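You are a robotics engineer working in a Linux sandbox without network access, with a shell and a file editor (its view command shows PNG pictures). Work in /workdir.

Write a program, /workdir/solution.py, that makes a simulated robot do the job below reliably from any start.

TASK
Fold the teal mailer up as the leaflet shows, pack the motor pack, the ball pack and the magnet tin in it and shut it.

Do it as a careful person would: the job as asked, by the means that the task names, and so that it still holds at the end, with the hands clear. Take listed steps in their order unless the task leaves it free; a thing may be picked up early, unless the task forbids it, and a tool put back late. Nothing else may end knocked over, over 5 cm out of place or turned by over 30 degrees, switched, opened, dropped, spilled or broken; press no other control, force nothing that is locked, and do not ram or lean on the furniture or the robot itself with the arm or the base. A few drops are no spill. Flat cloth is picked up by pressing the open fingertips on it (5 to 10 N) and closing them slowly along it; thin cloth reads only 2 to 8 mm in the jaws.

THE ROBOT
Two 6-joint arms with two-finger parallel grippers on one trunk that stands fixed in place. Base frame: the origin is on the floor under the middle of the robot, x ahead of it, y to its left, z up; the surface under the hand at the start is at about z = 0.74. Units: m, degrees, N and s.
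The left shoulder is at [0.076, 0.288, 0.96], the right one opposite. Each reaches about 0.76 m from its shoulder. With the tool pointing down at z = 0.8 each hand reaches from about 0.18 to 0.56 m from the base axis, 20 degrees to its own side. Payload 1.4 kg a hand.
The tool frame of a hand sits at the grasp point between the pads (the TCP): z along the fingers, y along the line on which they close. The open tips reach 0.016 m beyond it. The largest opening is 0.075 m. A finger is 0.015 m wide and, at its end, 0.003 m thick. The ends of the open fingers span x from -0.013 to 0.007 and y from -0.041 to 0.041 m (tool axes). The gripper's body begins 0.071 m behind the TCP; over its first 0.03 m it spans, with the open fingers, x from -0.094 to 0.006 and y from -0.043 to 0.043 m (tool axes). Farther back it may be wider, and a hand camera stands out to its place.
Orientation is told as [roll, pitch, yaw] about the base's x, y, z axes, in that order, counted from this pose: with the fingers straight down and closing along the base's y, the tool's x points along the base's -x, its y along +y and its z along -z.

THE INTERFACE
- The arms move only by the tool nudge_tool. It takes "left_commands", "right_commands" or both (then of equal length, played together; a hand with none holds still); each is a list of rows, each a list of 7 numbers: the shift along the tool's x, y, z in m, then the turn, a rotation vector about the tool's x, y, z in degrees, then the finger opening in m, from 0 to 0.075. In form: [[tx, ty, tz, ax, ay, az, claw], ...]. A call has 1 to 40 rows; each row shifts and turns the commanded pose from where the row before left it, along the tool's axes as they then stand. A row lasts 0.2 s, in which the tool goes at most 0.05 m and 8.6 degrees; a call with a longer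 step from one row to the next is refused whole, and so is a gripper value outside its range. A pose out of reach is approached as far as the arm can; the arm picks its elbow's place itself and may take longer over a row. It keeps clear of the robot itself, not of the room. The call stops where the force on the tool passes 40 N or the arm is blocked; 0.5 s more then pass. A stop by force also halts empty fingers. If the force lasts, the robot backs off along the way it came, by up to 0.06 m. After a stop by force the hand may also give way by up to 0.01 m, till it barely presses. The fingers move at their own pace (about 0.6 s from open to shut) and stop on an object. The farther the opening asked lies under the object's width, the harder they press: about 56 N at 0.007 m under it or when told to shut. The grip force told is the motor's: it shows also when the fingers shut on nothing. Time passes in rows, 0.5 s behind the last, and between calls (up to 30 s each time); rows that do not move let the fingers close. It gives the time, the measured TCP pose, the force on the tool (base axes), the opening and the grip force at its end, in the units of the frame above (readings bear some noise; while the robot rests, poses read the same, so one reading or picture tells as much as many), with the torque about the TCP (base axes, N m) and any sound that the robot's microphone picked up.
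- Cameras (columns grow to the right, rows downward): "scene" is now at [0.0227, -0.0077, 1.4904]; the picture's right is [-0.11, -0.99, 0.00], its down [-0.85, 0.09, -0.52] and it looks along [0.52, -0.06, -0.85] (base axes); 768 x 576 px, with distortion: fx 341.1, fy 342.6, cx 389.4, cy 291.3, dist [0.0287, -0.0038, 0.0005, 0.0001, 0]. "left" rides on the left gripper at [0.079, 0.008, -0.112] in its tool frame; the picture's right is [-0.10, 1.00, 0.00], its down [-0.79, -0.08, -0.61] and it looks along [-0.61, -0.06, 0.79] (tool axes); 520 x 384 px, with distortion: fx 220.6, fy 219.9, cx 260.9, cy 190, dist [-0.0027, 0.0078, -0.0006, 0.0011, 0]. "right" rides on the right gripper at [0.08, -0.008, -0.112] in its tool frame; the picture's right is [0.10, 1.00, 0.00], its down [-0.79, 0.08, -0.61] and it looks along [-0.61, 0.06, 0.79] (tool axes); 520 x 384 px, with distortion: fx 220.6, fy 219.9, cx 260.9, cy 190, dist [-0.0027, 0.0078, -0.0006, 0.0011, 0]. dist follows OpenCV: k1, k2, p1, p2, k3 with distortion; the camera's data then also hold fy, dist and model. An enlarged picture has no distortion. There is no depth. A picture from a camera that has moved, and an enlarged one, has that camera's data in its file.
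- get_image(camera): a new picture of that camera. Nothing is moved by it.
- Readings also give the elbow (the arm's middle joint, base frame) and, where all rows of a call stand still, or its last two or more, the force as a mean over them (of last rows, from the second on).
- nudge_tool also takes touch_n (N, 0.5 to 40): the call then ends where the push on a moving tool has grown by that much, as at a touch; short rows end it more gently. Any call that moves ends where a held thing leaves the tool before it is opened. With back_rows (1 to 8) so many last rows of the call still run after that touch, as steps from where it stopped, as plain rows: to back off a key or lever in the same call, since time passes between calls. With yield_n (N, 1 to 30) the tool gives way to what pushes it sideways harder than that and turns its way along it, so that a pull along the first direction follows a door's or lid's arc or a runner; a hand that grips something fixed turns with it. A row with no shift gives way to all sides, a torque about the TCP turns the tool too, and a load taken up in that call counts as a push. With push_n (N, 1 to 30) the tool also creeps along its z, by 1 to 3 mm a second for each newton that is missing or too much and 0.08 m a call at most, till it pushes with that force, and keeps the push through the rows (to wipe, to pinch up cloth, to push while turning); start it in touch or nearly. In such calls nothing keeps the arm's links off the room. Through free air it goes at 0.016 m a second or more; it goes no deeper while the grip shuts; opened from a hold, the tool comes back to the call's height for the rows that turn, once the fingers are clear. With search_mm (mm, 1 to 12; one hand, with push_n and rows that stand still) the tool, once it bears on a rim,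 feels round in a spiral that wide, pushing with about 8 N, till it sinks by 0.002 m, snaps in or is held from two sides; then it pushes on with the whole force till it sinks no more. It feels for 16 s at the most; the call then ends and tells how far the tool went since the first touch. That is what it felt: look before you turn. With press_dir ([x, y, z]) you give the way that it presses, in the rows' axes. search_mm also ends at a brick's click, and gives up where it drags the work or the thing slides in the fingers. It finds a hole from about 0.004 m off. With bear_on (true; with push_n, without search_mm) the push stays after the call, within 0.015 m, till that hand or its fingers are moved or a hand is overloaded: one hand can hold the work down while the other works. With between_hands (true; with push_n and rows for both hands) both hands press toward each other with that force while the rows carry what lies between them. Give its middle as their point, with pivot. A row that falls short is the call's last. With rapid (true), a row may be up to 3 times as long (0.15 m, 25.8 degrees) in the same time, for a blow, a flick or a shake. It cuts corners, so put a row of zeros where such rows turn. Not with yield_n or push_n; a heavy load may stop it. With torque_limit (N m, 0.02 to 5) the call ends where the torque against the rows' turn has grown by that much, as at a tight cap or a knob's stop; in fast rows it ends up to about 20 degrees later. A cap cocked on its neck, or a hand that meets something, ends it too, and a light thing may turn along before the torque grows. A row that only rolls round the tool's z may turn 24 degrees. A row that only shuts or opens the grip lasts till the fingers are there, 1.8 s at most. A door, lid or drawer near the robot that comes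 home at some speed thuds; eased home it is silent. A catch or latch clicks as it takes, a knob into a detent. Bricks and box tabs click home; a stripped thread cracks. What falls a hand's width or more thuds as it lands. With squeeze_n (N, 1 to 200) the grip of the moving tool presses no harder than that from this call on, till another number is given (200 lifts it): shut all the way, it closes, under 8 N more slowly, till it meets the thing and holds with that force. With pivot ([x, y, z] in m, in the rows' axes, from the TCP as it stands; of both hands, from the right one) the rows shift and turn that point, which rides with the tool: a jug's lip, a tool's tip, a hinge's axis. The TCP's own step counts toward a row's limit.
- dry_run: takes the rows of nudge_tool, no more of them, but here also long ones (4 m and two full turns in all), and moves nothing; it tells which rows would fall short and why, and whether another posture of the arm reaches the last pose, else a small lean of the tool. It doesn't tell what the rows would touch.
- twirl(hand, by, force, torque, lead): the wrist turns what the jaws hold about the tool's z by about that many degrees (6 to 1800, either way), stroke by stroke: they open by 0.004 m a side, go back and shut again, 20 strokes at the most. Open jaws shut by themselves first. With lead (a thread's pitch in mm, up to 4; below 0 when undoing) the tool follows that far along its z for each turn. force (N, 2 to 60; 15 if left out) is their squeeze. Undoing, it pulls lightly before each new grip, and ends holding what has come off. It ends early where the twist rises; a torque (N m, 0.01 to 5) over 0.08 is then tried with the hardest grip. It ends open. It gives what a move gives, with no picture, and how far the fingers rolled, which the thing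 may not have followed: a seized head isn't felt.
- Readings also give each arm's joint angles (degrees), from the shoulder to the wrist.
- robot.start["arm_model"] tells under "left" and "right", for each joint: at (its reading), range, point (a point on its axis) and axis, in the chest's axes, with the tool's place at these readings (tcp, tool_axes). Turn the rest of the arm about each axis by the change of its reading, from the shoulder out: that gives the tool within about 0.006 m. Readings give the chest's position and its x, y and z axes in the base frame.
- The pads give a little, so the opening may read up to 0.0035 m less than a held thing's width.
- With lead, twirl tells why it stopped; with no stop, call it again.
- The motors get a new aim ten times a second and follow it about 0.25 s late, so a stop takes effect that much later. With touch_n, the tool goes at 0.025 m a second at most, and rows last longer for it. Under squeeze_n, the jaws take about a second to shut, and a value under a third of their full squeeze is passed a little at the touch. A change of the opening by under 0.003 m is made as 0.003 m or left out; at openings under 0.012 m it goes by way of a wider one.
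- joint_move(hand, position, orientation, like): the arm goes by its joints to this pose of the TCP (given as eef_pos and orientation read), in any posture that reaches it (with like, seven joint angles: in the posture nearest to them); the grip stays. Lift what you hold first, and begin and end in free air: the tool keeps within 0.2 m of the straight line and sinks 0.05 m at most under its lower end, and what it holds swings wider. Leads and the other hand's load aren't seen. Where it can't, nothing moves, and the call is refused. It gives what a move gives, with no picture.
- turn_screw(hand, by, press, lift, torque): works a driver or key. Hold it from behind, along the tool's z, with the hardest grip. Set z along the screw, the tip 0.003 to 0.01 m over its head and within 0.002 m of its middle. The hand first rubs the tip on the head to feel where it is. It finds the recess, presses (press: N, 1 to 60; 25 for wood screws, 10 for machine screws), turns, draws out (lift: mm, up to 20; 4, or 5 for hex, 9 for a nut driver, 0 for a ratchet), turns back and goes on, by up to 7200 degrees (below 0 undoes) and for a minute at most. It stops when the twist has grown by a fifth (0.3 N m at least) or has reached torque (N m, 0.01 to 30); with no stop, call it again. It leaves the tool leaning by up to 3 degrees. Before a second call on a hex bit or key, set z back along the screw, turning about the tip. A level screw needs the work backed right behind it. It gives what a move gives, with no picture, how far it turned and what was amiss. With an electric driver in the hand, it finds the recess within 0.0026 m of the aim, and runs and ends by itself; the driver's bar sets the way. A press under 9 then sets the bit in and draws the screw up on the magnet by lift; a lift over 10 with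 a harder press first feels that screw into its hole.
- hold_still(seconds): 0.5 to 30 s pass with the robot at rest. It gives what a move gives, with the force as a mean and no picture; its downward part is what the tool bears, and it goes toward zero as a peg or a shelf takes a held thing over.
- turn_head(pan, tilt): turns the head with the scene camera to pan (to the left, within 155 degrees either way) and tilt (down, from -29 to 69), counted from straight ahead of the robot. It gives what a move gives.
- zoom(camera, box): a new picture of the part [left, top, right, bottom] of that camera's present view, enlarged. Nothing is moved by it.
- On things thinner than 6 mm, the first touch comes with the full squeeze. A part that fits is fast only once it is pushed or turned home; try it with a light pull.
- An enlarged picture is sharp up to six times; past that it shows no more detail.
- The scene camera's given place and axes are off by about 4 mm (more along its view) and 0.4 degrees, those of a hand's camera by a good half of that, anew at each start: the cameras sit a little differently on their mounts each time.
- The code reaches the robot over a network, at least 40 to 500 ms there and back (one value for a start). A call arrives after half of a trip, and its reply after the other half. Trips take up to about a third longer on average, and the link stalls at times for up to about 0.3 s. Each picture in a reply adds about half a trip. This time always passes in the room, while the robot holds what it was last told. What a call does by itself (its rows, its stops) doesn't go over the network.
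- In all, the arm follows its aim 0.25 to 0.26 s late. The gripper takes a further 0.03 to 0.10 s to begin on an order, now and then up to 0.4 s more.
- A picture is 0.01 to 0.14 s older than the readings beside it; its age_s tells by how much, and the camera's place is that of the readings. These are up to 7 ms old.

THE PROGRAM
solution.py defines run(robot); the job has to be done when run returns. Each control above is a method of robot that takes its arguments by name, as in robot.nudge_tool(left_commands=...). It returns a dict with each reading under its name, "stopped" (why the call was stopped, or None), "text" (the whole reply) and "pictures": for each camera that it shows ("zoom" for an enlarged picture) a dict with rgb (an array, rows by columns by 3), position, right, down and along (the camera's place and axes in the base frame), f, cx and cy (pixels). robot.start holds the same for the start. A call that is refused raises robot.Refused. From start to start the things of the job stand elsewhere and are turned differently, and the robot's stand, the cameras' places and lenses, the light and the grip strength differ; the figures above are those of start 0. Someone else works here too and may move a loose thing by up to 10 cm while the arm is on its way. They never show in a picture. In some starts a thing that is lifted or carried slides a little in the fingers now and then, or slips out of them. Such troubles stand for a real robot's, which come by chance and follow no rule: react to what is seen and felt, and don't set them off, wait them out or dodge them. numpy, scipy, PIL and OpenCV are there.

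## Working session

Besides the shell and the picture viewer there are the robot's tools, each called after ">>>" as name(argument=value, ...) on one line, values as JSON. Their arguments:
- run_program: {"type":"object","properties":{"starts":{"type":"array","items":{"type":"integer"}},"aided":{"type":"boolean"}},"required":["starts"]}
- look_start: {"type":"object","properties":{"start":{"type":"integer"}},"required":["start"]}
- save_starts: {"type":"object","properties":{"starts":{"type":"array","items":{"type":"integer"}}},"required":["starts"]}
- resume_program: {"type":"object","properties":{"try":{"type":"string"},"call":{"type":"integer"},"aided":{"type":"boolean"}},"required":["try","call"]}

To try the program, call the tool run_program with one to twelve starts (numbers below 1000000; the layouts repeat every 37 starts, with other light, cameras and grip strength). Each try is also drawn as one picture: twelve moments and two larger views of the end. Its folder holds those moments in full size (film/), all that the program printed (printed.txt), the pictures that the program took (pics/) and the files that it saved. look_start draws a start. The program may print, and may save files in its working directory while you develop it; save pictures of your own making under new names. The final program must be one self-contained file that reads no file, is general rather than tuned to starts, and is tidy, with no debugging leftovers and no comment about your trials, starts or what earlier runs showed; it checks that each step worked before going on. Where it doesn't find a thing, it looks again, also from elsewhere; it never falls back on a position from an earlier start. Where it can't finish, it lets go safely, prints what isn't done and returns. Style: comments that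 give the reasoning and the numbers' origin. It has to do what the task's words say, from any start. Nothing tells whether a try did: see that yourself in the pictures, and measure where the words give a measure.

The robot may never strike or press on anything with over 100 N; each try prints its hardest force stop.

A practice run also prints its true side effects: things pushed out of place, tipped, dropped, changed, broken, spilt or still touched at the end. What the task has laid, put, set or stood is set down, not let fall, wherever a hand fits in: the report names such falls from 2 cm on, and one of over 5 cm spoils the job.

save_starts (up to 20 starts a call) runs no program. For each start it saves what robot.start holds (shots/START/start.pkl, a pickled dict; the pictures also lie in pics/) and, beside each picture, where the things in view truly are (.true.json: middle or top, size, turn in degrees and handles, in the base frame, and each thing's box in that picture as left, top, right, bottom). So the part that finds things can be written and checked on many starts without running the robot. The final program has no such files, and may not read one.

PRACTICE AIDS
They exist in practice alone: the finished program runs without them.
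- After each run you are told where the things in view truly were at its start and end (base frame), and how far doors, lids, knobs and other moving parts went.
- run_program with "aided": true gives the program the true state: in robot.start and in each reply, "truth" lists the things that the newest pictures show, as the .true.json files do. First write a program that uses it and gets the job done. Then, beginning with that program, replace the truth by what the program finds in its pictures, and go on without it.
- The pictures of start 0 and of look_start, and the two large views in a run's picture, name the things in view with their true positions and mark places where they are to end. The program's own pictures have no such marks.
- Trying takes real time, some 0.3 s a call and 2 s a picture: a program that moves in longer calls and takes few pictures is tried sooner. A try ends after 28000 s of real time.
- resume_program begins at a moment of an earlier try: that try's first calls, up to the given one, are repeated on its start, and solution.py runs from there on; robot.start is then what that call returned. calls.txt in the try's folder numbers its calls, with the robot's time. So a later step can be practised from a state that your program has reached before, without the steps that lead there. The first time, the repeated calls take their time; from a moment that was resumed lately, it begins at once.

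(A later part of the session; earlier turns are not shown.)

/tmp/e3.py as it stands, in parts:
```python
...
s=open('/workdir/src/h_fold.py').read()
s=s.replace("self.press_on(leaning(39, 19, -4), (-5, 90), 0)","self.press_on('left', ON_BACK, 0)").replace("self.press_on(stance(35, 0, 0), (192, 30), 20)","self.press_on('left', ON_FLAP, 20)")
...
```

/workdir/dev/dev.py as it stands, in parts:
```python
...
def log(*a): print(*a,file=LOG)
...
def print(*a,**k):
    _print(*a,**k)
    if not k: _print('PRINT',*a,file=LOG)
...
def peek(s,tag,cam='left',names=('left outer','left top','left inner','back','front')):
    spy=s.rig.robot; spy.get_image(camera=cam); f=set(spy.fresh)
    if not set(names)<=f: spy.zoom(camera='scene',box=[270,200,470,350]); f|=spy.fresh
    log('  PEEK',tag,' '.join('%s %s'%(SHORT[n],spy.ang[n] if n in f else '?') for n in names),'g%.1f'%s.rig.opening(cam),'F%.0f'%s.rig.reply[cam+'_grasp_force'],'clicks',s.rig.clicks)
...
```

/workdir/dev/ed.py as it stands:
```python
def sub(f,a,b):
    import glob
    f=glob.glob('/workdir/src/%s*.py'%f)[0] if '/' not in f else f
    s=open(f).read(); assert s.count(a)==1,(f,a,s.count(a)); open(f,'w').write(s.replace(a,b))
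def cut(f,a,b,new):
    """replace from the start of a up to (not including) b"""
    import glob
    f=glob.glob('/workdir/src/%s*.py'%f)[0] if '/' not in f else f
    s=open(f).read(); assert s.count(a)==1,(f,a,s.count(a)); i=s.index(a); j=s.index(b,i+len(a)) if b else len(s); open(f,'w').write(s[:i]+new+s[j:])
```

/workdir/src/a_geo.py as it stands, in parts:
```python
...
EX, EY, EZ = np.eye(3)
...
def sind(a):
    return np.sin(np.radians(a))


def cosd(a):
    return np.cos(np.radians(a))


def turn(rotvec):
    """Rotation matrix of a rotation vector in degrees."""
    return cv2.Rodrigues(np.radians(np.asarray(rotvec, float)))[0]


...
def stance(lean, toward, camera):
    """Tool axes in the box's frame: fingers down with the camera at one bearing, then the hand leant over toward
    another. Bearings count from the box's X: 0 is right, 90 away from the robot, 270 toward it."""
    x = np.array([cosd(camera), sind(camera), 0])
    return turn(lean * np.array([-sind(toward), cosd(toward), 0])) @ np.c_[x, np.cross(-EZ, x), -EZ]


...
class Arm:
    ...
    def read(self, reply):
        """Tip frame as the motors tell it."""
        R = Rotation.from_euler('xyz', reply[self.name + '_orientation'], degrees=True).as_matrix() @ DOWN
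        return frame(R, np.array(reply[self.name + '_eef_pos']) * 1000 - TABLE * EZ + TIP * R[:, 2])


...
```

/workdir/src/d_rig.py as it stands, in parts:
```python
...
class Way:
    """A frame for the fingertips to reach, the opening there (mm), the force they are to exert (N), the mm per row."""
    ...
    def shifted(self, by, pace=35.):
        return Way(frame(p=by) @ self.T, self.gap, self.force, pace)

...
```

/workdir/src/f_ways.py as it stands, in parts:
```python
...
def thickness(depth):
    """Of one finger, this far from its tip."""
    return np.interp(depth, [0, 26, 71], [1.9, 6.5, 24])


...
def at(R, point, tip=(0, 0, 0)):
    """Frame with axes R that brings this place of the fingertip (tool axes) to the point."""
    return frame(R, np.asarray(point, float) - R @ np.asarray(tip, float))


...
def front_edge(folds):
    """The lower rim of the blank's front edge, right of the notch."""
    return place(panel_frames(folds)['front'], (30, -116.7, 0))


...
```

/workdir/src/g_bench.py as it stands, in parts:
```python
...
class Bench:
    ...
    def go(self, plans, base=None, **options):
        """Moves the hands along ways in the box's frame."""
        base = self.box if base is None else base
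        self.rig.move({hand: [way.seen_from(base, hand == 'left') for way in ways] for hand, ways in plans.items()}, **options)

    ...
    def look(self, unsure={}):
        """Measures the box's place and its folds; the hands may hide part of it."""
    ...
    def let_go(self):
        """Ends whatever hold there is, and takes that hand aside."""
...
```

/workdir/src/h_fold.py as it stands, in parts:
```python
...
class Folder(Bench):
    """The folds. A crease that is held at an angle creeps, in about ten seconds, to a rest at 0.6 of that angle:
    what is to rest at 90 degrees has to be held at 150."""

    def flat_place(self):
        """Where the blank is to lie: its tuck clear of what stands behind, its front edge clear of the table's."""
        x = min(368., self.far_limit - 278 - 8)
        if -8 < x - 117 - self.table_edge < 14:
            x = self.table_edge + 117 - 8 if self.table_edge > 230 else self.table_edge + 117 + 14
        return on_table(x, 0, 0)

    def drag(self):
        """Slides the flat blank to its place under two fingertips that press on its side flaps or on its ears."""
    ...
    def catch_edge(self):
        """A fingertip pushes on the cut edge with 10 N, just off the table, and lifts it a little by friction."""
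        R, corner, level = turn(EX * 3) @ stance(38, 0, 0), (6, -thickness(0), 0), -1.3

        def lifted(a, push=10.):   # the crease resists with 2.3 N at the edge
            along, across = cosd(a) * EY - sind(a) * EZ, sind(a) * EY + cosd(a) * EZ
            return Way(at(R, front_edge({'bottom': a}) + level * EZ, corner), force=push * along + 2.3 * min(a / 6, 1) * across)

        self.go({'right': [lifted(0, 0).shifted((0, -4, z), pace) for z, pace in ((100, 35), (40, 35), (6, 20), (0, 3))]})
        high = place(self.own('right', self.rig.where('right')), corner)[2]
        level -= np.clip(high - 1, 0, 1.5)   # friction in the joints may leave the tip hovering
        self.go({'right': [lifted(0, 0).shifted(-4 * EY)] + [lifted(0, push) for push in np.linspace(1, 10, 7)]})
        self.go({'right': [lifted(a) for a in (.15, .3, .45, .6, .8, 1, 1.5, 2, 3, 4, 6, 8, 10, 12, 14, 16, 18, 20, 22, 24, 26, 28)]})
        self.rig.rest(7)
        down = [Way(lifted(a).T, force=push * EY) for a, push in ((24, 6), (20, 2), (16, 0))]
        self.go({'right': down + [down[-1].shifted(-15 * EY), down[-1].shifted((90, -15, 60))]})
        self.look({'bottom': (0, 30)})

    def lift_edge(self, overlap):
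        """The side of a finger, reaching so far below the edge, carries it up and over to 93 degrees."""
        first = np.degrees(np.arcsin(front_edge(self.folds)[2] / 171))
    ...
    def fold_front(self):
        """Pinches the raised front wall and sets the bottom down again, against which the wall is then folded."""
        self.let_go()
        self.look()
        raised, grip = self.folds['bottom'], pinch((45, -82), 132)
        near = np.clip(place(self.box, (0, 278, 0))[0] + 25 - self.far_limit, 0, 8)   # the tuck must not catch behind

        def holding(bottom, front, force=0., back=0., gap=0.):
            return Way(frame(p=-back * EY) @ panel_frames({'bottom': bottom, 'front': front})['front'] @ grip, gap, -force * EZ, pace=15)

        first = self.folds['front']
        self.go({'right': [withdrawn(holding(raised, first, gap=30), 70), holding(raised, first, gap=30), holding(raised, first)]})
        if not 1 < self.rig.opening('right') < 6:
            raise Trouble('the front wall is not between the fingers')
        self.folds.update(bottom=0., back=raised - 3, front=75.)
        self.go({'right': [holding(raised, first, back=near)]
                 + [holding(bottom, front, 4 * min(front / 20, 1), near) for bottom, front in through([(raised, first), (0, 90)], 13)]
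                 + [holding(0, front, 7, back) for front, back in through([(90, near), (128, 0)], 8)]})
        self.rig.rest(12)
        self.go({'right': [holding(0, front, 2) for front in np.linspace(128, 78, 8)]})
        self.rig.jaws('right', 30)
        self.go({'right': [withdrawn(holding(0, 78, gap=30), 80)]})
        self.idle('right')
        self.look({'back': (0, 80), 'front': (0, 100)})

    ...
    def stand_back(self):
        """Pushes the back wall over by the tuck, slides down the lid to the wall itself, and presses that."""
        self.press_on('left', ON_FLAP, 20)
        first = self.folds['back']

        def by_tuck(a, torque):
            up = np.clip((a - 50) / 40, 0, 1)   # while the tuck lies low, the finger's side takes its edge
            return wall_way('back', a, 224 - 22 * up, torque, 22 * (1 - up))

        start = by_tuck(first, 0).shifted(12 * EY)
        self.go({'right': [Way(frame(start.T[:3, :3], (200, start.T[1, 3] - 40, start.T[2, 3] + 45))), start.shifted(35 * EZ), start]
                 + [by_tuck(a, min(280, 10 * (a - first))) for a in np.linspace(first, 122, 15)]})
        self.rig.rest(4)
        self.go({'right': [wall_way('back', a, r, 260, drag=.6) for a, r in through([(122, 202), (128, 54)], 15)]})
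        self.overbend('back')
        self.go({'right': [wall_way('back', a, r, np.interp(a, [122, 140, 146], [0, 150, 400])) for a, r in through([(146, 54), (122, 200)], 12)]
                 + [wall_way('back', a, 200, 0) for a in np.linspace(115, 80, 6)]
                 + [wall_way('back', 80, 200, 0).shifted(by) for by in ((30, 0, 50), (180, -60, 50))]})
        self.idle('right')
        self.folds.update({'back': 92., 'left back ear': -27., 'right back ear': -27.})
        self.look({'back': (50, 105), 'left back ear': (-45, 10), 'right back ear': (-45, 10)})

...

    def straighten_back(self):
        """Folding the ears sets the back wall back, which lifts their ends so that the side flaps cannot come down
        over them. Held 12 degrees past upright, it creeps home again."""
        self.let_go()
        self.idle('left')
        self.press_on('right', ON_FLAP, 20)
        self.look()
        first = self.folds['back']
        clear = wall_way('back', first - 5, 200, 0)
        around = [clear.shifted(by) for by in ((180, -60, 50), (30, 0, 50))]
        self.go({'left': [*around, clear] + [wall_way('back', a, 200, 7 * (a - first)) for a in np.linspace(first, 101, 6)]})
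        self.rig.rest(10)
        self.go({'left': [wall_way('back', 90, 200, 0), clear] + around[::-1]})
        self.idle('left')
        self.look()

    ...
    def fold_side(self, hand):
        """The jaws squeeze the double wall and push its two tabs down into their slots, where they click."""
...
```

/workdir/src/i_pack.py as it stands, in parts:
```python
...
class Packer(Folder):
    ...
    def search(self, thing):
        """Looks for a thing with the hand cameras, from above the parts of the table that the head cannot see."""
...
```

```bash
cd /workdir; W=200 dev/lg 076_start39 | sed -n '/STEP fold the right side/,/STEP find/p' | tail -16| cut -c1-190; W=200 dev/lg 076_start52 | sed -n '/STEP raise/,/STEP take/p' | cut -c1-150 | head -8
```

```text
  ~280/336 #196 box [388. -0.6 -0.2] true-est [-4. -11.4 -1.8] tilt 0 F 88 B 89 RFE 90 RBE 89
get_under:1346 #197 | l [41 -55 36] e[-0.4 1.2 -0.1] f[3 -1 2] g2.2 | r [250 -4 90] e[0.1 2. 0. ] f[0 1 0]
   !! 198 the right forearm leant on something, up to 5 N
get_under:1347 #198 | r [214 -5 2] e[0.5 1.5 -1.7] f[2 1 1]
get_under:1348 #199 | l [40 -59 27] e[2.4 -2.4 -3. ] f[-1 0 -13] g2.2
roll_side:1378 #200 | r [76 -1 39] e[-4.6 5. 2.5] f[1 0 -2] g38.3
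fold_side:1385 #201 | r [82 1 23] e[-5.1 6.8 4.6] f[1 0 -4] g26.0
fold_side:1387 #202 | r [90 1 22] e[-5.1 6.6 3.7] f[0 0 -2] g8.8
fold_side:1389 #203 | r [90 1 22] e[-5.1 6.6 3.7] f[0 0 -2] g9.2
   !! 204 heard: click, click
fold_side:1390 #204 | r [90 1 11] e[-4.7 6.9 1.2] f[0 -3 -6] g9.7
fold_side:1391 #205 | r [96 -2 16] e[0.7 3.6 -0.3] f[0 -2 5] g25.5
fold_side:1394 #206 | r [93 -48 83] e[-1.3 1.8 -0.1] f[0 -1 3] g25.5
fold_side:1395 #207 | r [270 -9 190] e[0.3 0.6 0.2] f[0 0 0]
  ~213/261 #208 box [391.6 7.1 2.6] true-est [-3.6 -11.1 -1.6] tilt 1 F 87 B 89 RO 89 RT 80 RI 99
STEP find the things #208 t=526
STEP raise the bottom #66 t=88
press_on:1090 #67 | l [-10 92 6] e[-0.7 0.5 -0.6] f[0 0 -10]
press_on:1092 #68 | l [-10 90 3] e[0.8 -1. -3.8] f[1 0 -18]
  ~400/450 #69 box [353.4 -0.2 1.3] true-est [-1.4 -5.8 -1.3] tilt 0
   !! 70 stopped in row 18 (right hand): the force on the tool passed its limit at 40 N (the readings are from after the stop); the commanded pose is 
catch_edge:1219 #70 | r [26 -122 5] e[0. 0. 0.] f[0 0 0]
PRINT Trying to raise the bottom: stopped in row 18 (right hand): the force on the tool passed its limit at 40 N (the readings are from after the stop
STEP take stock #70 t=102
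```

```bash
cd /workdir; python3 - <<'E'
import glob,re
for r in sorted(glob.glob('runs/07[036]_*')):
    L=open(r+'/log.txt').read().split('\n'); 
    def g(l,k):
        m=re.search(r' %s (-?\d+)(\((-?\d+)!\))?'%k,l); return (m[3] or m[1]) if m else '.'
    idx=[i for i,l in enumerate(L) if l.startswith('STEP')]; out=[]
    for a,b in zip(idx,idx[1:]):
        looks=[l for l in L[a:b] if l.strip().startswith('~')]
        if not looks: continue
        if 'straighten' in L[a]: out.append('B %s>%s lid %s'%(g(looks[0],'B'),g(looks[-1],'B'),g(looks[-1],'LID')))
        if ' side' in L[a] and len(out)<4:
            h='L' if 'left' in L[a] else 'R'; pre=[l for l in L[:b] if l.strip().startswith('~')]
            k=[i for i in range(a,b) if 'roll_side' in L[i]]
            if not k: continue
            pre=[l for l in L[:k[0]] if l.strip().startswith('~')][-1]
            txt=' '.join(L[a:b]); n=txt.count('fold_side:1387')+0
            out.append('| %s B%s lid%s e%s/%s -> %s B%s W%s'%(h,g(pre,'B'),g(pre,'LID'),g(pre,h+'FE'),g(pre,h+'BE'),'cc' if 'click' in txt else 'FAIL',g(looks[-1],'B'),g(looks[-1],h+'W')))
    mx=re.search(r'back wall turns.*?to ([\d.]+) on the way',open(r+'/printed.txt').read()) if 0 else None
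    print(r[5:],*out)
E
```

```text
070_start1 B 82>92 lid . | L B91 lid3 e91/87 -> cc B88 W. | R B88 lid. e90/88 -> cc B89 W.
070_start10
070_start16 B 80>91 lid 3 | L B90 lid3 e89/89 -> cc B89 W. | R B89 lid. e87/89 -> cc B89 W.
070_start3 B 82>92 lid 3 | L B91 lid3 e91/88 -> cc B90 W. | R B90 lid. e90/88 -> cc B89 W.
070_start5 B 78>90 lid 3 | L B89 lid3 e89/89 -> cc B87 W. | R B87 lid. e87/87 -> cc B88 W.
070_start6
070_start8 B 82>92 lid 3 | L B91 lid4 e92/91 -> cc B87 W. | R B88 lid. e88/87 -> cc B89 W.
070_start9 B 80>91 lid 3 | L B91 lid3 e91/89 -> cc B90 W.
073_start10 B 75>87 lid . | L B85 lid. e89/89 -> cc B87 W. | R B88 lid. e89/88 -> cc B89 W.
073_start11 B 82>91 lid 3 | L B91 lid3 e91/89 -> cc B90 W. | R B90 lid. e89/88 -> cc B90 W.
073_start12 B 78>90 lid 3 | L B89 lid3 e90/88 -> cc B87 W. | R B87 lid. e89/87 -> cc B89 W.
073_start14 B 78>89 lid 3 | L B87 lid3 e89/87 -> cc B87 W. | R B88 lid. e87/87 -> cc B89 W.
073_start17 B 79>91 lid . | L B89 lid3 e89/87 -> cc B88 W. | R B88 lid. e89/88 -> cc B89 W.
073_start6 B 82>92 lid . | L B91 lid. e92/88 -> cc B89 W. | R B89 lid. e92/85 -> cc B89 W.
073_start7 B 81>91 lid 3 | L B91 lid3 e90/89 -> cc B89 W. | R B88 lid. e89/87 -> cc B89 W.
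073_start9 B 78>90 lid 3 | L B89 lid3 e91/90 -> cc B88 W. | R B87 lid. e89/87 -> cc B89 W.
076_start18 B 79>91 lid 3 | L B90 lid. e90/89 -> cc B88 W. | R B88 lid. e87/87 -> cc B89 W.
076_start19 B 81>92 lid . | L B92 lid. e90/89 -> FAIL B81 W4 B 81>93 lid 3 | L B90 lid6 e./. -> FAIL B89 W5
076_start39 B 82>91 lid 3 | L B91 lid3 e91/87 -> cc B89 W. | R B89 lid. e90/89 -> cc B89 W.
076_start4 B 81>91 lid 3 | L B90 lid3 e93/87 -> cc B89 W. | R B88 lid. e90/89 -> cc B89 W.
076_start42 B 81>91 lid 3 | L B90 lid4 e91/88 -> cc B90 W. | R B90 lid. e88/88 -> cc B89 W.
076_start43 B 82>92 lid 3 | L B91 lid3 e92/88 -> cc B90 W. | R B90 lid. e90/88 -> cc B90 W.
076_start44 B 79>91 lid . | L B91 lid. e89/87 -> cc B89 W. | R B88 lid. e90/86 -> cc B89 W.
076_start52 B 83>91 lid 3 | L B91 lid3 e92/88 -> cc B90 W. | R B90 lid. e91/86 -> cc B90 W.
```

```bash
cd /workdir; grep -A1 "leant" runs/0[67]*/log.txt | cut -c1-150 | grep -v "^--" | head -40; grep -h "catch_edge:1219" runs/076*/log.txt
```

```text
runs/063_start0/log.txt:   !! 251 the right forearm leant on something, up to 10 N
runs/063_start0/log.txt-     crease_tuck:1376 #251 | l [40 41 187] e[-0.1 0.2 1.5] f[-2 2 -3] g2.0
runs/063_start0/log.txt:   !! 252 the right forearm leant on something, up to 9 N
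runs/063_start0/log.txt-     crease_tuck:1377 #252 | l [40 41 187] e[0. 0.1 1.2] f[-2 2 -2] g30.3
runs/065_start8/log.txt:   !! 159 the right forearm leant on something, up to 6 N
runs/065_start8/log.txt-     straighten_back:1363 #159 | l [15 20 199] e[-0.3 17.4 4. ] f[-2 -5 -2]
runs/065_start8/log.txt:   !! 160 the right forearm leant on something, up to 5 N
runs/065_start8/log.txt-     straighten_back:1365 #161 | l [194 77 237] e[-1.5 0.5 0.6] f[0 0 1]
runs/065_start8/log.txt:   !! 206 the right forearm leant on something, up to 5 N
runs/065_start8/log.txt-     straighten_back:1363 #206 | l [13 19 201] e[-2.2 14.9 5.7] f[-2 -4 -4]
runs/065_start8/log.txt:   !! 207 the right forearm leant on something, up to 5 N
runs/065_start8/log.txt-     straighten_back:1365 #208 | l [193 59 247] e[-1.8 -0.4 4.3] f[-3 0 -5]
runs/076_start39/log.txt:   !! 198 the right forearm leant on something, up to 5 N
runs/076_start39/log.txt-     get_under:1347 #198 | r [214 -5 2] e[0.5 1.5 -1.7] f[2 1 1]
     catch_edge:1219 #84 | r [26 -124 4] e[0.6 -0.8 1.6] f[-9 1 -15]
     catch_edge:1219 #71 | r [25 -123 5] e[-0.1 0.2 2.3] f[-8 1 -17]
     catch_edge:1219 #84 | r [26 -122 4] e[0.6 1. 1.7] f[-8 2 -14]
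     catch_edge:1219 #83 | r [26 -123 4] e[0.4 -0.5 2.1] f[-10 2 -18]
     catch_edge:1219 #90 | r [26 -124 4] e[0.6 -0.8 1.8] f[-10 2 -18]
     catch_edge:1219 #70 | r [26 -122 5] e[0. 0. 0.] f[0 0 0]
     catch_edge:1219 #92 | r [26 -122 4] e[0.4 0.4 2. ] f[-7 1 -15]
```

```bash
cd /workdir; cat dev/design.py | cut -c1-260; ls runs/076_start39/ | head -5;  ls runs/076_start39/film runs/076_start39/pics | head -30 | tr '\n' ' '
```

```text
import pickle,sys,os
import glob
for f in sorted(glob.glob('/workdir/src/[a-y]_*.py')): exec(open(f).read())
np.set_printoptions(precision=1,suppress=True,linewidth=200)
_st=pickle.load(open('/workdir/shots/16/start.pkl','rb')); ARMS={h:Arm(_st,h) for h in HANDS}
def boxT(x,y=0,yaw=0): return frame(turn(EZ*(yaw-90)),[x,y,0])
def _finger():
    P=[]
    for z in np.r_[0:12:2.,12:90:4.]:
        xm=np.interp(z,[0,56,66,90],[-5,-58,-94,-94]); th=np.interp(z,[0,26,71,90],[1.9,6.5,24,24])
        for x in np.linspace(xm,6,max(3,int((6-xm)/5))):
            P+=[(x,0,-z),(x,th,-z)]
    return np.array(P)
FING=_finger()
def _boxpts(lo,hi,d=8):
    g=np.stack(np.meshgrid(*[np.linspace(a,b,max(2,int((b-a)/d)+1)) for a,b in zip(lo,hi)]),-1).reshape(-1,3)
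    return g[((g==lo)|(g==hi)).any(1)]
def _cyl(a,b,r,n=14):
    a,b=np.array(a,float),np.array(b,float); u=unit(b-a); v=unit(np.cross(u,[.3,.5,.81])); w=np.cross(u,v)
    return np.array([p+r*(cosd(t)*v+sind(t)*w) for p in np.linspace(a,b,max(2,int(np.linalg.norm(b-a)/10))) for t in np.arange(n)*360/n])
BODY=np.r_[_boxpts([-94,-43,-104],[6,43,-87]),_cyl([-44,0,-104],[-44,0,-156],30),_cyl([-44,0,-156],[-44,0,-215],38),_boxpts([70,-22,-153],[100,22,-120]),_cyl([0,0,-100],[80,0,-135],10,6)]
def handpts(gap):
    return np.r_[FING+[0,gap/2,0],(FING+[0,gap/2,0])*[1,-1,1],BODY]
SDF={}
for n,(_,_,_,o) in PANELS.items():
    m=np.ones((700,700),np.uint8); cv2.fillPoly(m,[np.int32(np.round((o+[350,300])*16))],0,shift=4); SDF[n]=cv2.distanceTransform(m,cv2.DIST_L2,5)
def cardclear(P,folds,skip=()):
    best=(999,'',None)
    for n,F in panel_frames(folds).items():
        if n in skip: continue
        L=place(inv(F),P); d=SDF[n][np.clip(np.round(L[:,1]+300),0,699).astype(int),np.clip(np.round(L[:,0]+350),0,699).astype(int)]
        d=np.hypot(d,np.maximum(np.abs(L[:,2]-1.5)-1.5,0)); i=d.argmin()
        if d[i]<best[0]: best=(d[i],n,i)
    return best
RAD=np.array([45,45,40,35,30,10,15,3.]); PARTS=['up','fore','w1','w2','motor','body','cam','fing']
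def skel(h,q,gap=0):
    a=ARMS[h]; L=a.links(q); P=np.einsum('nij,nj->ni',L[:,:3,:3],a.points)+L[:,:3,3]; T=L[-1]@a.tool
    seg=lambda A,B,n=7:np.linspace(A,B,n); t=lambda *p:place(T,p); j5=t(-44,0,-183); g=gap/2
    S=[seg(P[1],P[2]),seg(P[2],P[3],12),seg(P[3],j5),seg(j5,P[4],3),seg(t(-44,0,-160),t(-44,0,-105)),np.r_[seg(t(-84,-33,-95),t(-4,-33,-95)),seg(t(-84,33,-95),t(-4,33,-95))],seg(t(0,0,-100),t(85,0,-137)),
       np.r_[tuple(seg(t(0,s*g,0),t(x,s*(g+20),-68)) for s in (-1,1) for x in (-3,-85))]]
    return np.concatenate(S),np.concatenate([np.full(len(s),i) for i,s in enumerate(S)])
def bodyclear(S,k):
    def bx(lo,hi): return np.linalg.norm(np.maximum(np.maximum(np.array(lo)-S,S-hi),0),axis=1)
    d=np.minimum(np.minimum(bx([-100,-135,-700],[158,135,105]),bx([-100,-130,100],[122,130,450])),bx([-100,-360,130],[118,360,290]))-RAD[k]; d[k==0]=99
    return d.min(),PARTS[k[d.argmin()]]
Q0=np.array([20,40,80,40,90,0.])
def ik(h,T,q0=None):
    best=None
    for q in ([q0] if q0 is not None else [])+[Q0,Q0+[0,0,0,0,0,80],Q0-[0,0,0,0,0,80],np.array([0,20,120,-30,90,0.])]:
        r=ARMS[h].solve(T,q,margin=0)
        if best is None or r[1]<best[1]: best=r
        if r[1]<.1: break
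    return best
def check(B,folds,hands,near=14,q0={}):
    """hands: {hand:(T box frame,gap[,skip])} -> margins"""
    out={};S={}
    for h,v in hands.items():
        T,gap=v[:2]; q,e=ik(h,B@T,q0.get(h)); lim=ARMS[h].limits.copy(); lim[2,0]=14; lim[4]=[15,165]
        m=np.minimum(q-lim[:,0],lim[:,1]-q); out[h[0]+' joint']=(m.min()-e,'J%d %s'%(m.argmin()+1,q.round().astype(int)),q)
        L=handpts(gap); far=-L[:,2]>near; P=place(T,L[far])
        d,n,i=cardclear(P,folds,v[2] if len(v)>2 else ()); out[h[0]+' card']=(d,n+' '+str(L[far][i].round().astype(int)))
        out[h[0]+' table']=(P[:,2].min(),'')
        S[h]=skel(h,q,gap); out[h[0]+' body']=bodyclear(*S[h])
        A,k=S[h]; out[h[0]+' link']=min((cardclear(place(inv(B),A[k==j]),folds)[0]-RAD[j],PARTS[j]) for j in (2,3))
    if len(S)==2:
        (A,a),(C,c)=S['left'],S['right']; D=np.linalg.norm(A[:,None]-C,axis=2)-RAD[a][:,None]-RAD[c]; i,j=np.unravel_index(D.argmin(),D.shape)
        out['arms']=(D.min()-20,PARTS[a[i]]+'-'+PARTS[c[j]])
    return out
def show(tag,o): print(tag,' | '.join('%s %.0f %s'%(k,v[0],v[1]) for k,v in o.items() if v[0]<25 or 'joint' in k))
def draw(folds,hands,az=-60,el=25,size=420,span=520,ctr=(0,20,80),items=()):
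    f=-np.array([cosd(el)*cosd(az),cosd(el)*sind(az),sind(el)]); r=unit(np.cross(f,EZ)); V=np.c_[r,np.cross(f,r),f]
    im=np.full((size,size,3),235,np.uint8); Z=np.full((size,size),1e9); to=lambda P:(np.asarray(P)-ctr)@V*[size/span,size/span,1]+[size/2,size/2,0]
    yy,xx=np.mgrid[:size,:size]
    def poly(P,col):
        u=to(P); n=np.cross(u-u.mean(0),np.roll(u,-1,0)-u.mean(0)).sum(0)
        if abs(n[2])<1e-6: return
        m=np.zeros((size,size),np.uint8); cv2.fillPoly(m,[np.int32(u[:,:2]*16)],1,shift=4); cv2.polylines(m,[np.int32(u[:,:2]*16)],True,2,1,shift=4)
        z=np.clip(u[0,2]-(n[0]*(xx-u[0,0])+n[1]*(yy-u[0,1]))/n[2],u[:,2].min(),u[:,2].max()); k=(m>0)&(z<Z); Z[k]=z[k]
        N=unit(np.cross(P-P.mean(0),np.roll(P,-1,0)-P.mean(0)).sum(0)); im[k]=np.array(col)*(.6+.4*abs(N@unit([.3,-.5,.8]))); im[k&(m==2)]=np.array(col)*.35
    for n,F in panel_frames(folds).items(): o=PANELS[n][3]; poly(place(F,np.c_[o,np.full(len(o),1.5)]),(170,160,40))
    from scipy.spatial import ConvexHull
    for h,v in hands.items():
        T,g=v[0],v[1]/2
        fg=np.array([(x,y,-z) for z,xm,th in ((0,-5,1.9),(26,-29,6.5),(66,-60,22),(87,-60,24)) for x in (xm,6) for y in (g,g+th)])
        for pts in (fg,fg*[1,-1,1],_boxpts([-94,-43,-104],[6,43,-87],200),_cyl([-44,0,-104],[-44,0,-215],32,6)[[*range(6),*range(-6,0)]],_boxpts([70,-22,-153],[100,22,-120],200)):
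            P=place(T,pts)
            for s in ConvexHull(P).simplices: poly(P[s],(90,90,230) if h=='right' else (90,200,230))
    return im
def sheet(ims,cols,name='/tmp/m.png'):
    ims=list(ims); ims+=[ims[0]*0]*(-len(ims)%cols); cv2.imwrite(name,np.vstack([np.hstack(ims[i:i+cols]) for i in range(0,len(ims),cols)]))
def search(f,x0,sig,n=400,seed=0):
    rng=np.random.default_rng(seed); x=np.array(x0,float); b=f(x); sig=np.array(sig,float)
    for i in range(n):
        y=x+sig*rng.normal(size=len(x))*(rng.random(len(x))<.6)*(1.05-i/n)**1.5; v=f(y)
        if v>b: x,b=y,v
    return x,b
def worst(o,cap=30): return -np.log(sum(np.exp(-min(v[0],cap)/2) for v in o.values()))*2
lv=leaning
import itertools
def dp(ev,angles,grids,smooth=.12,cap=20):
    """ev(a,x)->margins; best smooth chain of stances over the angles"""
    X=np.array(list(itertools.product(*grids)),float); D=np.linalg.norm((X[:,None]-X)*([1,1,.5]+[1]*9)[:X.shape[1]],axis=2)
    C=np.array([[np.exp((cap-worst(ev(a,x),cap+6))/6) for x in X] for a in angles]); tot=C[0]; back=[]
    for c in C[1:]: M=tot[None]+smooth*D+smooth*D**2/30; back.append(M.argmin(1)); tot=M.min(1)+c
    i=[tot.argmin()]
    for b in back[::-1]: i.append(b[i[-1]])
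    for a,j in zip(angles,i[::-1]): show('%s %s'%(a,X[j].astype(int)),ev(a,X[j]))
calls.txt
film
film.png
log.txt
pics
runs/076_start39/film: 00_0s.png 01_38s.png 02_53s.png 03_85s.png 04_119s.png 05_198s.png 06_254s.png 07_379s.png 08_529s.png 09_603s.png 10_658s.png 11_770s.png  runs/076_start39/pics: 000_left.json 000_left.png 000_right.json 000_right.png 000_scene.json 000_scene.png 003_scene.json 003_scene.png 004_zoom.json 004_zoom.png 007_left.json 007_left.png 008_right.json 008_right.png 012_left.json 
```

```bash
cd /workdir; python3 - <<'E'
exec(open('/workdir/dev/ed.py').read())
cut('h_',"        R, corner, level = turn(EX * 3)","        self.go({'right': [lifted(a) for a in (.15",'''        R, corner = turn(EX * 3) @ stance(38, 0, 0), (6, -thickness(0), 0)

        def lifted(a, push=10.):   # the crease resists with 2.3 N at the edge
            along, across = cosd(a) * EY - sind(a) * EZ, sind(a) * EY + cosd(a) * EZ
            return Way(at(R, front_edge({'bottom': a}) + self.skim * EZ, corner), force=push * along + 2.3 * min(a / 6, 1) * across)

        try:
            self.go({'right': [lifted(0, 0).shifted((0, -4, z), pace) for z, pace in ((100, 35), (40, 35), (6, 20), (0, 2))]
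                     + [lifted(0, push) for push in np.linspace(0, 10, 8)]})
        except Trouble:
            self.skim += 1.2
            raise
''')
sub('h_',"""        self.look({'bottom': (0, 30)})
""","""        self.look({'bottom': (0, 30)})
        if self.folds['bottom'] < 3:
            self.skim -= .7
""")
sub('h_',"""    what is to rest at 90 degrees has to be held at 150.\"\"\"
""","""    what is to rest at 90 degrees has to be held at 150.\"\"\"
    skim = -1.   # height at which a fingertip is aimed to skim the table; raised if it jams, lowered if it misses the card
""")
cut('h_',"    def straighten_back(self):","        self.let_go()",'''    def straighten_back(self):
        """Folding the ears sets the back wall back. Under 83 degrees their ends rise into the side flaps' way, and past
        91 the wings come into it. So the wall is held a little past upright, from where it creeps to about 88."""
''')
sub('h_',"for a in np.linspace(first, 101, 6)]})","for a in np.linspace(first, last, 6)]})")
sub('h_',"""        first = self.folds['back']
        clear =""","""        first = self.folds['back']
        last = np.interp(first, [75, 86], [102, 93])
        clear =""")
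E
cat > dev/x_side.py <<'E'
def exp(s):
    N=('back','lid','left wing','left back ear','left outer','left top','left inner')
    peek(s,'before',names=N); s.straighten_back(); peek(s,'after',names=N)
    s.fold_side('left'); peek(s,'side',names=N)
E
./mk runs/076_start19/s164.state '' dev/x_side.py
```

```text
(no output)
```

>>> resume_program(try="076_start19", call=164, aided=true)

```text
start 19: the program ran to its end; ended at 492 s after 38 calls; force stops 0; side effects: mailer front is still touched; picture: runs/077_start19/film.png
truly, at the start (base frame, m): teal mailer middle [0.336, -0.001, 0.741], turned -78.0 degrees; motor pack middle [0.279, 0.287, 0.749], turned -99.0 degrees; teal mailer inside top [0.34, 0.0, 0.743], turned -78.0 degrees; ball pack middle [0.417, 0.238, 0.748], turned 21.0 degrees; magnet tin middle [0.353, -0.45, 0.748], turned -162.0 degrees; teal mailer right outer wall middle [0.363, -0.128, 0.741], turned to -0.0 degrees (shut 90.0, open 0.0); teal mailer right front ear middle [0.278, -0.135, 0.741], turned to -0.0 degrees (shut 90.0, open 0.0); teal mailer right wall top middle [0.37, -0.162, 0.741], turned to 0.0 degrees (shut 90.0, open 0.0); teal mailer right inner wall middle [0.377, -0.196, 0.741], turned to 0.0 degrees (shut 90.0, open 0.0); teal mailer front wall middle [0.252, -0.019, 0.741], turned to 0.0 degrees (shut 90.0, open 0.0); teal mailer right back ear middle [0.443, -0.1, 0.741], turned to 0.0 degrees (shut 90.0, open 0.0); teal mailer back wall middle [0.419, 0.017, 0.741], turned to -0.0 degrees (shut 90.0, open 0.0); teal mailer left outer wall middle [0.308, 0.126, 0.741], turned to -0.0 degrees (shut 90.0, open 0.0); teal mailer left wall top middle [0.301, 0.16, 0.741], turned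 to 0.0 degrees (shut 90.0, open 0.0); teal mailer left inner wall middle [0.294, 0.194, 0.741], turned to 0.0 degrees (shut 90.0, open 0.0); teal mailer left front ear middle [0.229, 0.097, 0.741], turned to -0.0 degrees (shut 90.0, open 0.0)
truly, at the end (base frame, m): teal mailer middle [0.383, 0.001, 0.742], turned -91.0 degrees; motor pack middle [0.346, 0.386, 0.749], turned 166.0 degrees; teal mailer inside top [0.387, 0.001, 0.743], turned -91.0 degrees; ball pack middle [0.529, 0.238, 0.748], turned 30.0 degrees; teal mailer front wall middle [0.328, 0.002, 0.773], turned to 89.5 degrees (shut 90.0, open 0.0); teal mailer right front ear middle [0.351, -0.094, 0.772], turned to 88.2 degrees (shut 90.0, open 0.0); teal mailer right back ear middle [0.411, -0.096, 0.772], turned to 85.2 degrees (shut 90.0, open 0.0); teal mailer right outer wall middle [0.381, -0.129, 0.742], turned to 0.7 degrees (shut 90.0, open 0.0); teal mailer back wall middle [0.437, 0.0, 0.773], turned to 90.1 degrees (shut 90.0, open 0.0); teal mailer right wall top middle [0.38, -0.164, 0.742], turned to 0.4 degrees (shut 90.0, open 0.0); teal mailer lid middle [0.437, 0.0, 0.857], turned to -0.5 degrees (shut 90.0, open 0.0); teal mailer left front ear middle [0.353, 0.097, 0.772], turned to 89.5 degrees (shut 90.0, open 0.0); teal mailer right lid wing middle [0.435, -0.11, 0.857], turned to 0.1 degrees (shut 90.0, open 0.0); teal mailer left inner wall middle [0.384, 0.093, 0.775], turned to 98.3 degrees (shut 90.0, open 0.0); teal mailer left wall top middle [0.384, 0.096, 0.805], turned to 81.0 degrees (shut 90.0, open 0.0); teal mailer left outer wall middle [0.384, 0.1, 0.773], turned to 89.6 degrees (shut 90.0, open 0.0)
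truly, parts that move: teal mailer right outer wall turns from 90 (shut) to 0 (open) degrees: -0 at the start, -0.1 to 3.2 on the way, 0.7 at the end; teal mailer right front ear turns from 90 (shut) to 0 (open) degrees: -0 at the start, -40.2 to 148.6 on the way, 88.2 at the end; teal mailer right wall top turns from 90 (shut) to 0 (open) degrees: 0 at the start, -0.4 to 0.4 on the way, 0.4 at the end; teal mailer right inner wall turns from 90 (shut) to 0 (open) degrees: 0 at the start, 0 to 0.5 on the way, 0.4 at the end; teal mailer front wall turns from 90 (shut) to 0 (open) degrees: 0 at the start, 0 to 151.4 on the way, 89.5 at the end; teal mailer right back ear turns from 90 (shut) to 0 (open) degrees: 0 at the start, -56.2 to 143.7 on the way, 85.2 at the end; teal mailer back wall turns from 90 (shut) to 0 (open) degrees: -0 at the start, -0 to 155.5 on the way, 90.1 at the end; teal mailer left outer wall turns from 90 (shut) to 0 (open) degrees: -0 at the start, -0.1 to 90 on the way, 89.6 at the end
DONE
```

```bash
cd /workdir; W=170 dev/lg 077 | grep "PEEK\|~\|!!\|END"
```

```text
  PEEK before B 81.6 LID ? LW ? LBE 87.9 LO 0.3 LT -0.6 LI 0.6 g0.0 F37 clicks 0
  ~413/468 #174 box [385.5 -0.1 0.2] true-est [-2.5 7.1 0.8] tilt 0 F 89 B 81 LFE 90 LBE 88 RFE 89 RBE 86
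  ~394/443 #179 box [385.4 -0. 0.2] true-est [-2.4 7. 0.8] tilt 0 F 89 B 92 LFE 90 LBE 89 RFE 89 RBE 86
  PEEK after B 92.5 LID 1.4 LW 0.1 LBE ? LO ? LT ? LI 0.5 g0.0 F37 clicks 0
  ~404/459 #184 box [385.2 0.1 0.2] true-est [-2.2 6.9 0.8] tilt 0 F 89 B 92 LID 3 LFE 90 LBE 89 RFE 89 RBE 86
  ~304/358 #188 box [384.1 0.4 0.1] true-est [-3.1 6.6 0.9] tilt 0 F 89 B 92 LFE 90 LBE 89 RFE 89 RBE 86
   !! 196 heard: click, click
  ~258/306 #200 box [385.4 -5.6 -1.8] true-est [-2.4 6.6 0.8] tilt 0 F 88 B 90 LO 90 LT 80 LI 99 RFE 89 RBE 86
  PEEK side B 90.1 LID -0.5 LW ? LBE ? LO ? LT 81.0 LI 98.3 g0.0 F36 clicks 2
END #202 real 65 s
```

```bash
cd /workdir; ls; ls runs | tail -20; wc -l src/*.py; cat mk; cat dev/x_side.py
```

```text
dev
mk
old
pics
runs
shots
solution.py
src
start0
072_start6
073_start10
073_start11
073_start12
073_start14
073_start17
073_start6
073_start7
073_start9
074_start6
075_start6
076_start18
076_start19
076_start39
076_start4
076_start42
076_start43
076_start44
076_start52
077_start19
  147 src/a_geo.py
   44 src/b_card.py
  160 src/c_see.py
  116 src/c_track.py
   70 src/c_u_things.py
  162 src/d_rig.py
   89 src/e_cal.py
  174 src/f_ways.py
  193 src/g_bench.py
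  312 src/h_fold.py
  174 src/i_pack.py
   93 src/j_job.py
   13 src/z_run.py
 1747 total
#!/bin/bash
# mk [state file or -] [regex of the step to stop before] [file with exp(s)]
cd /workdir; { cat src/[a-y]_*.py dev/dev.py $3; if [ -n "$1" ] && [ "$1" != - ]; then echo "STATE='$(cat $1)'"; else echo "STATE=None"; fi; echo "STOP='$2'"; } > solution.py; python3 -c "import ast;ast.parse(open('/workdir/solution.py').read())"
def exp(s):
    N=('back','lid','left wing','left back ear','left outer','left top','left inner')
    peek(s,'before',names=N); s.straighten_back(); peek(s,'after',names=N)
    s.fold_side('left'); peek(s,'side',names=N)
```

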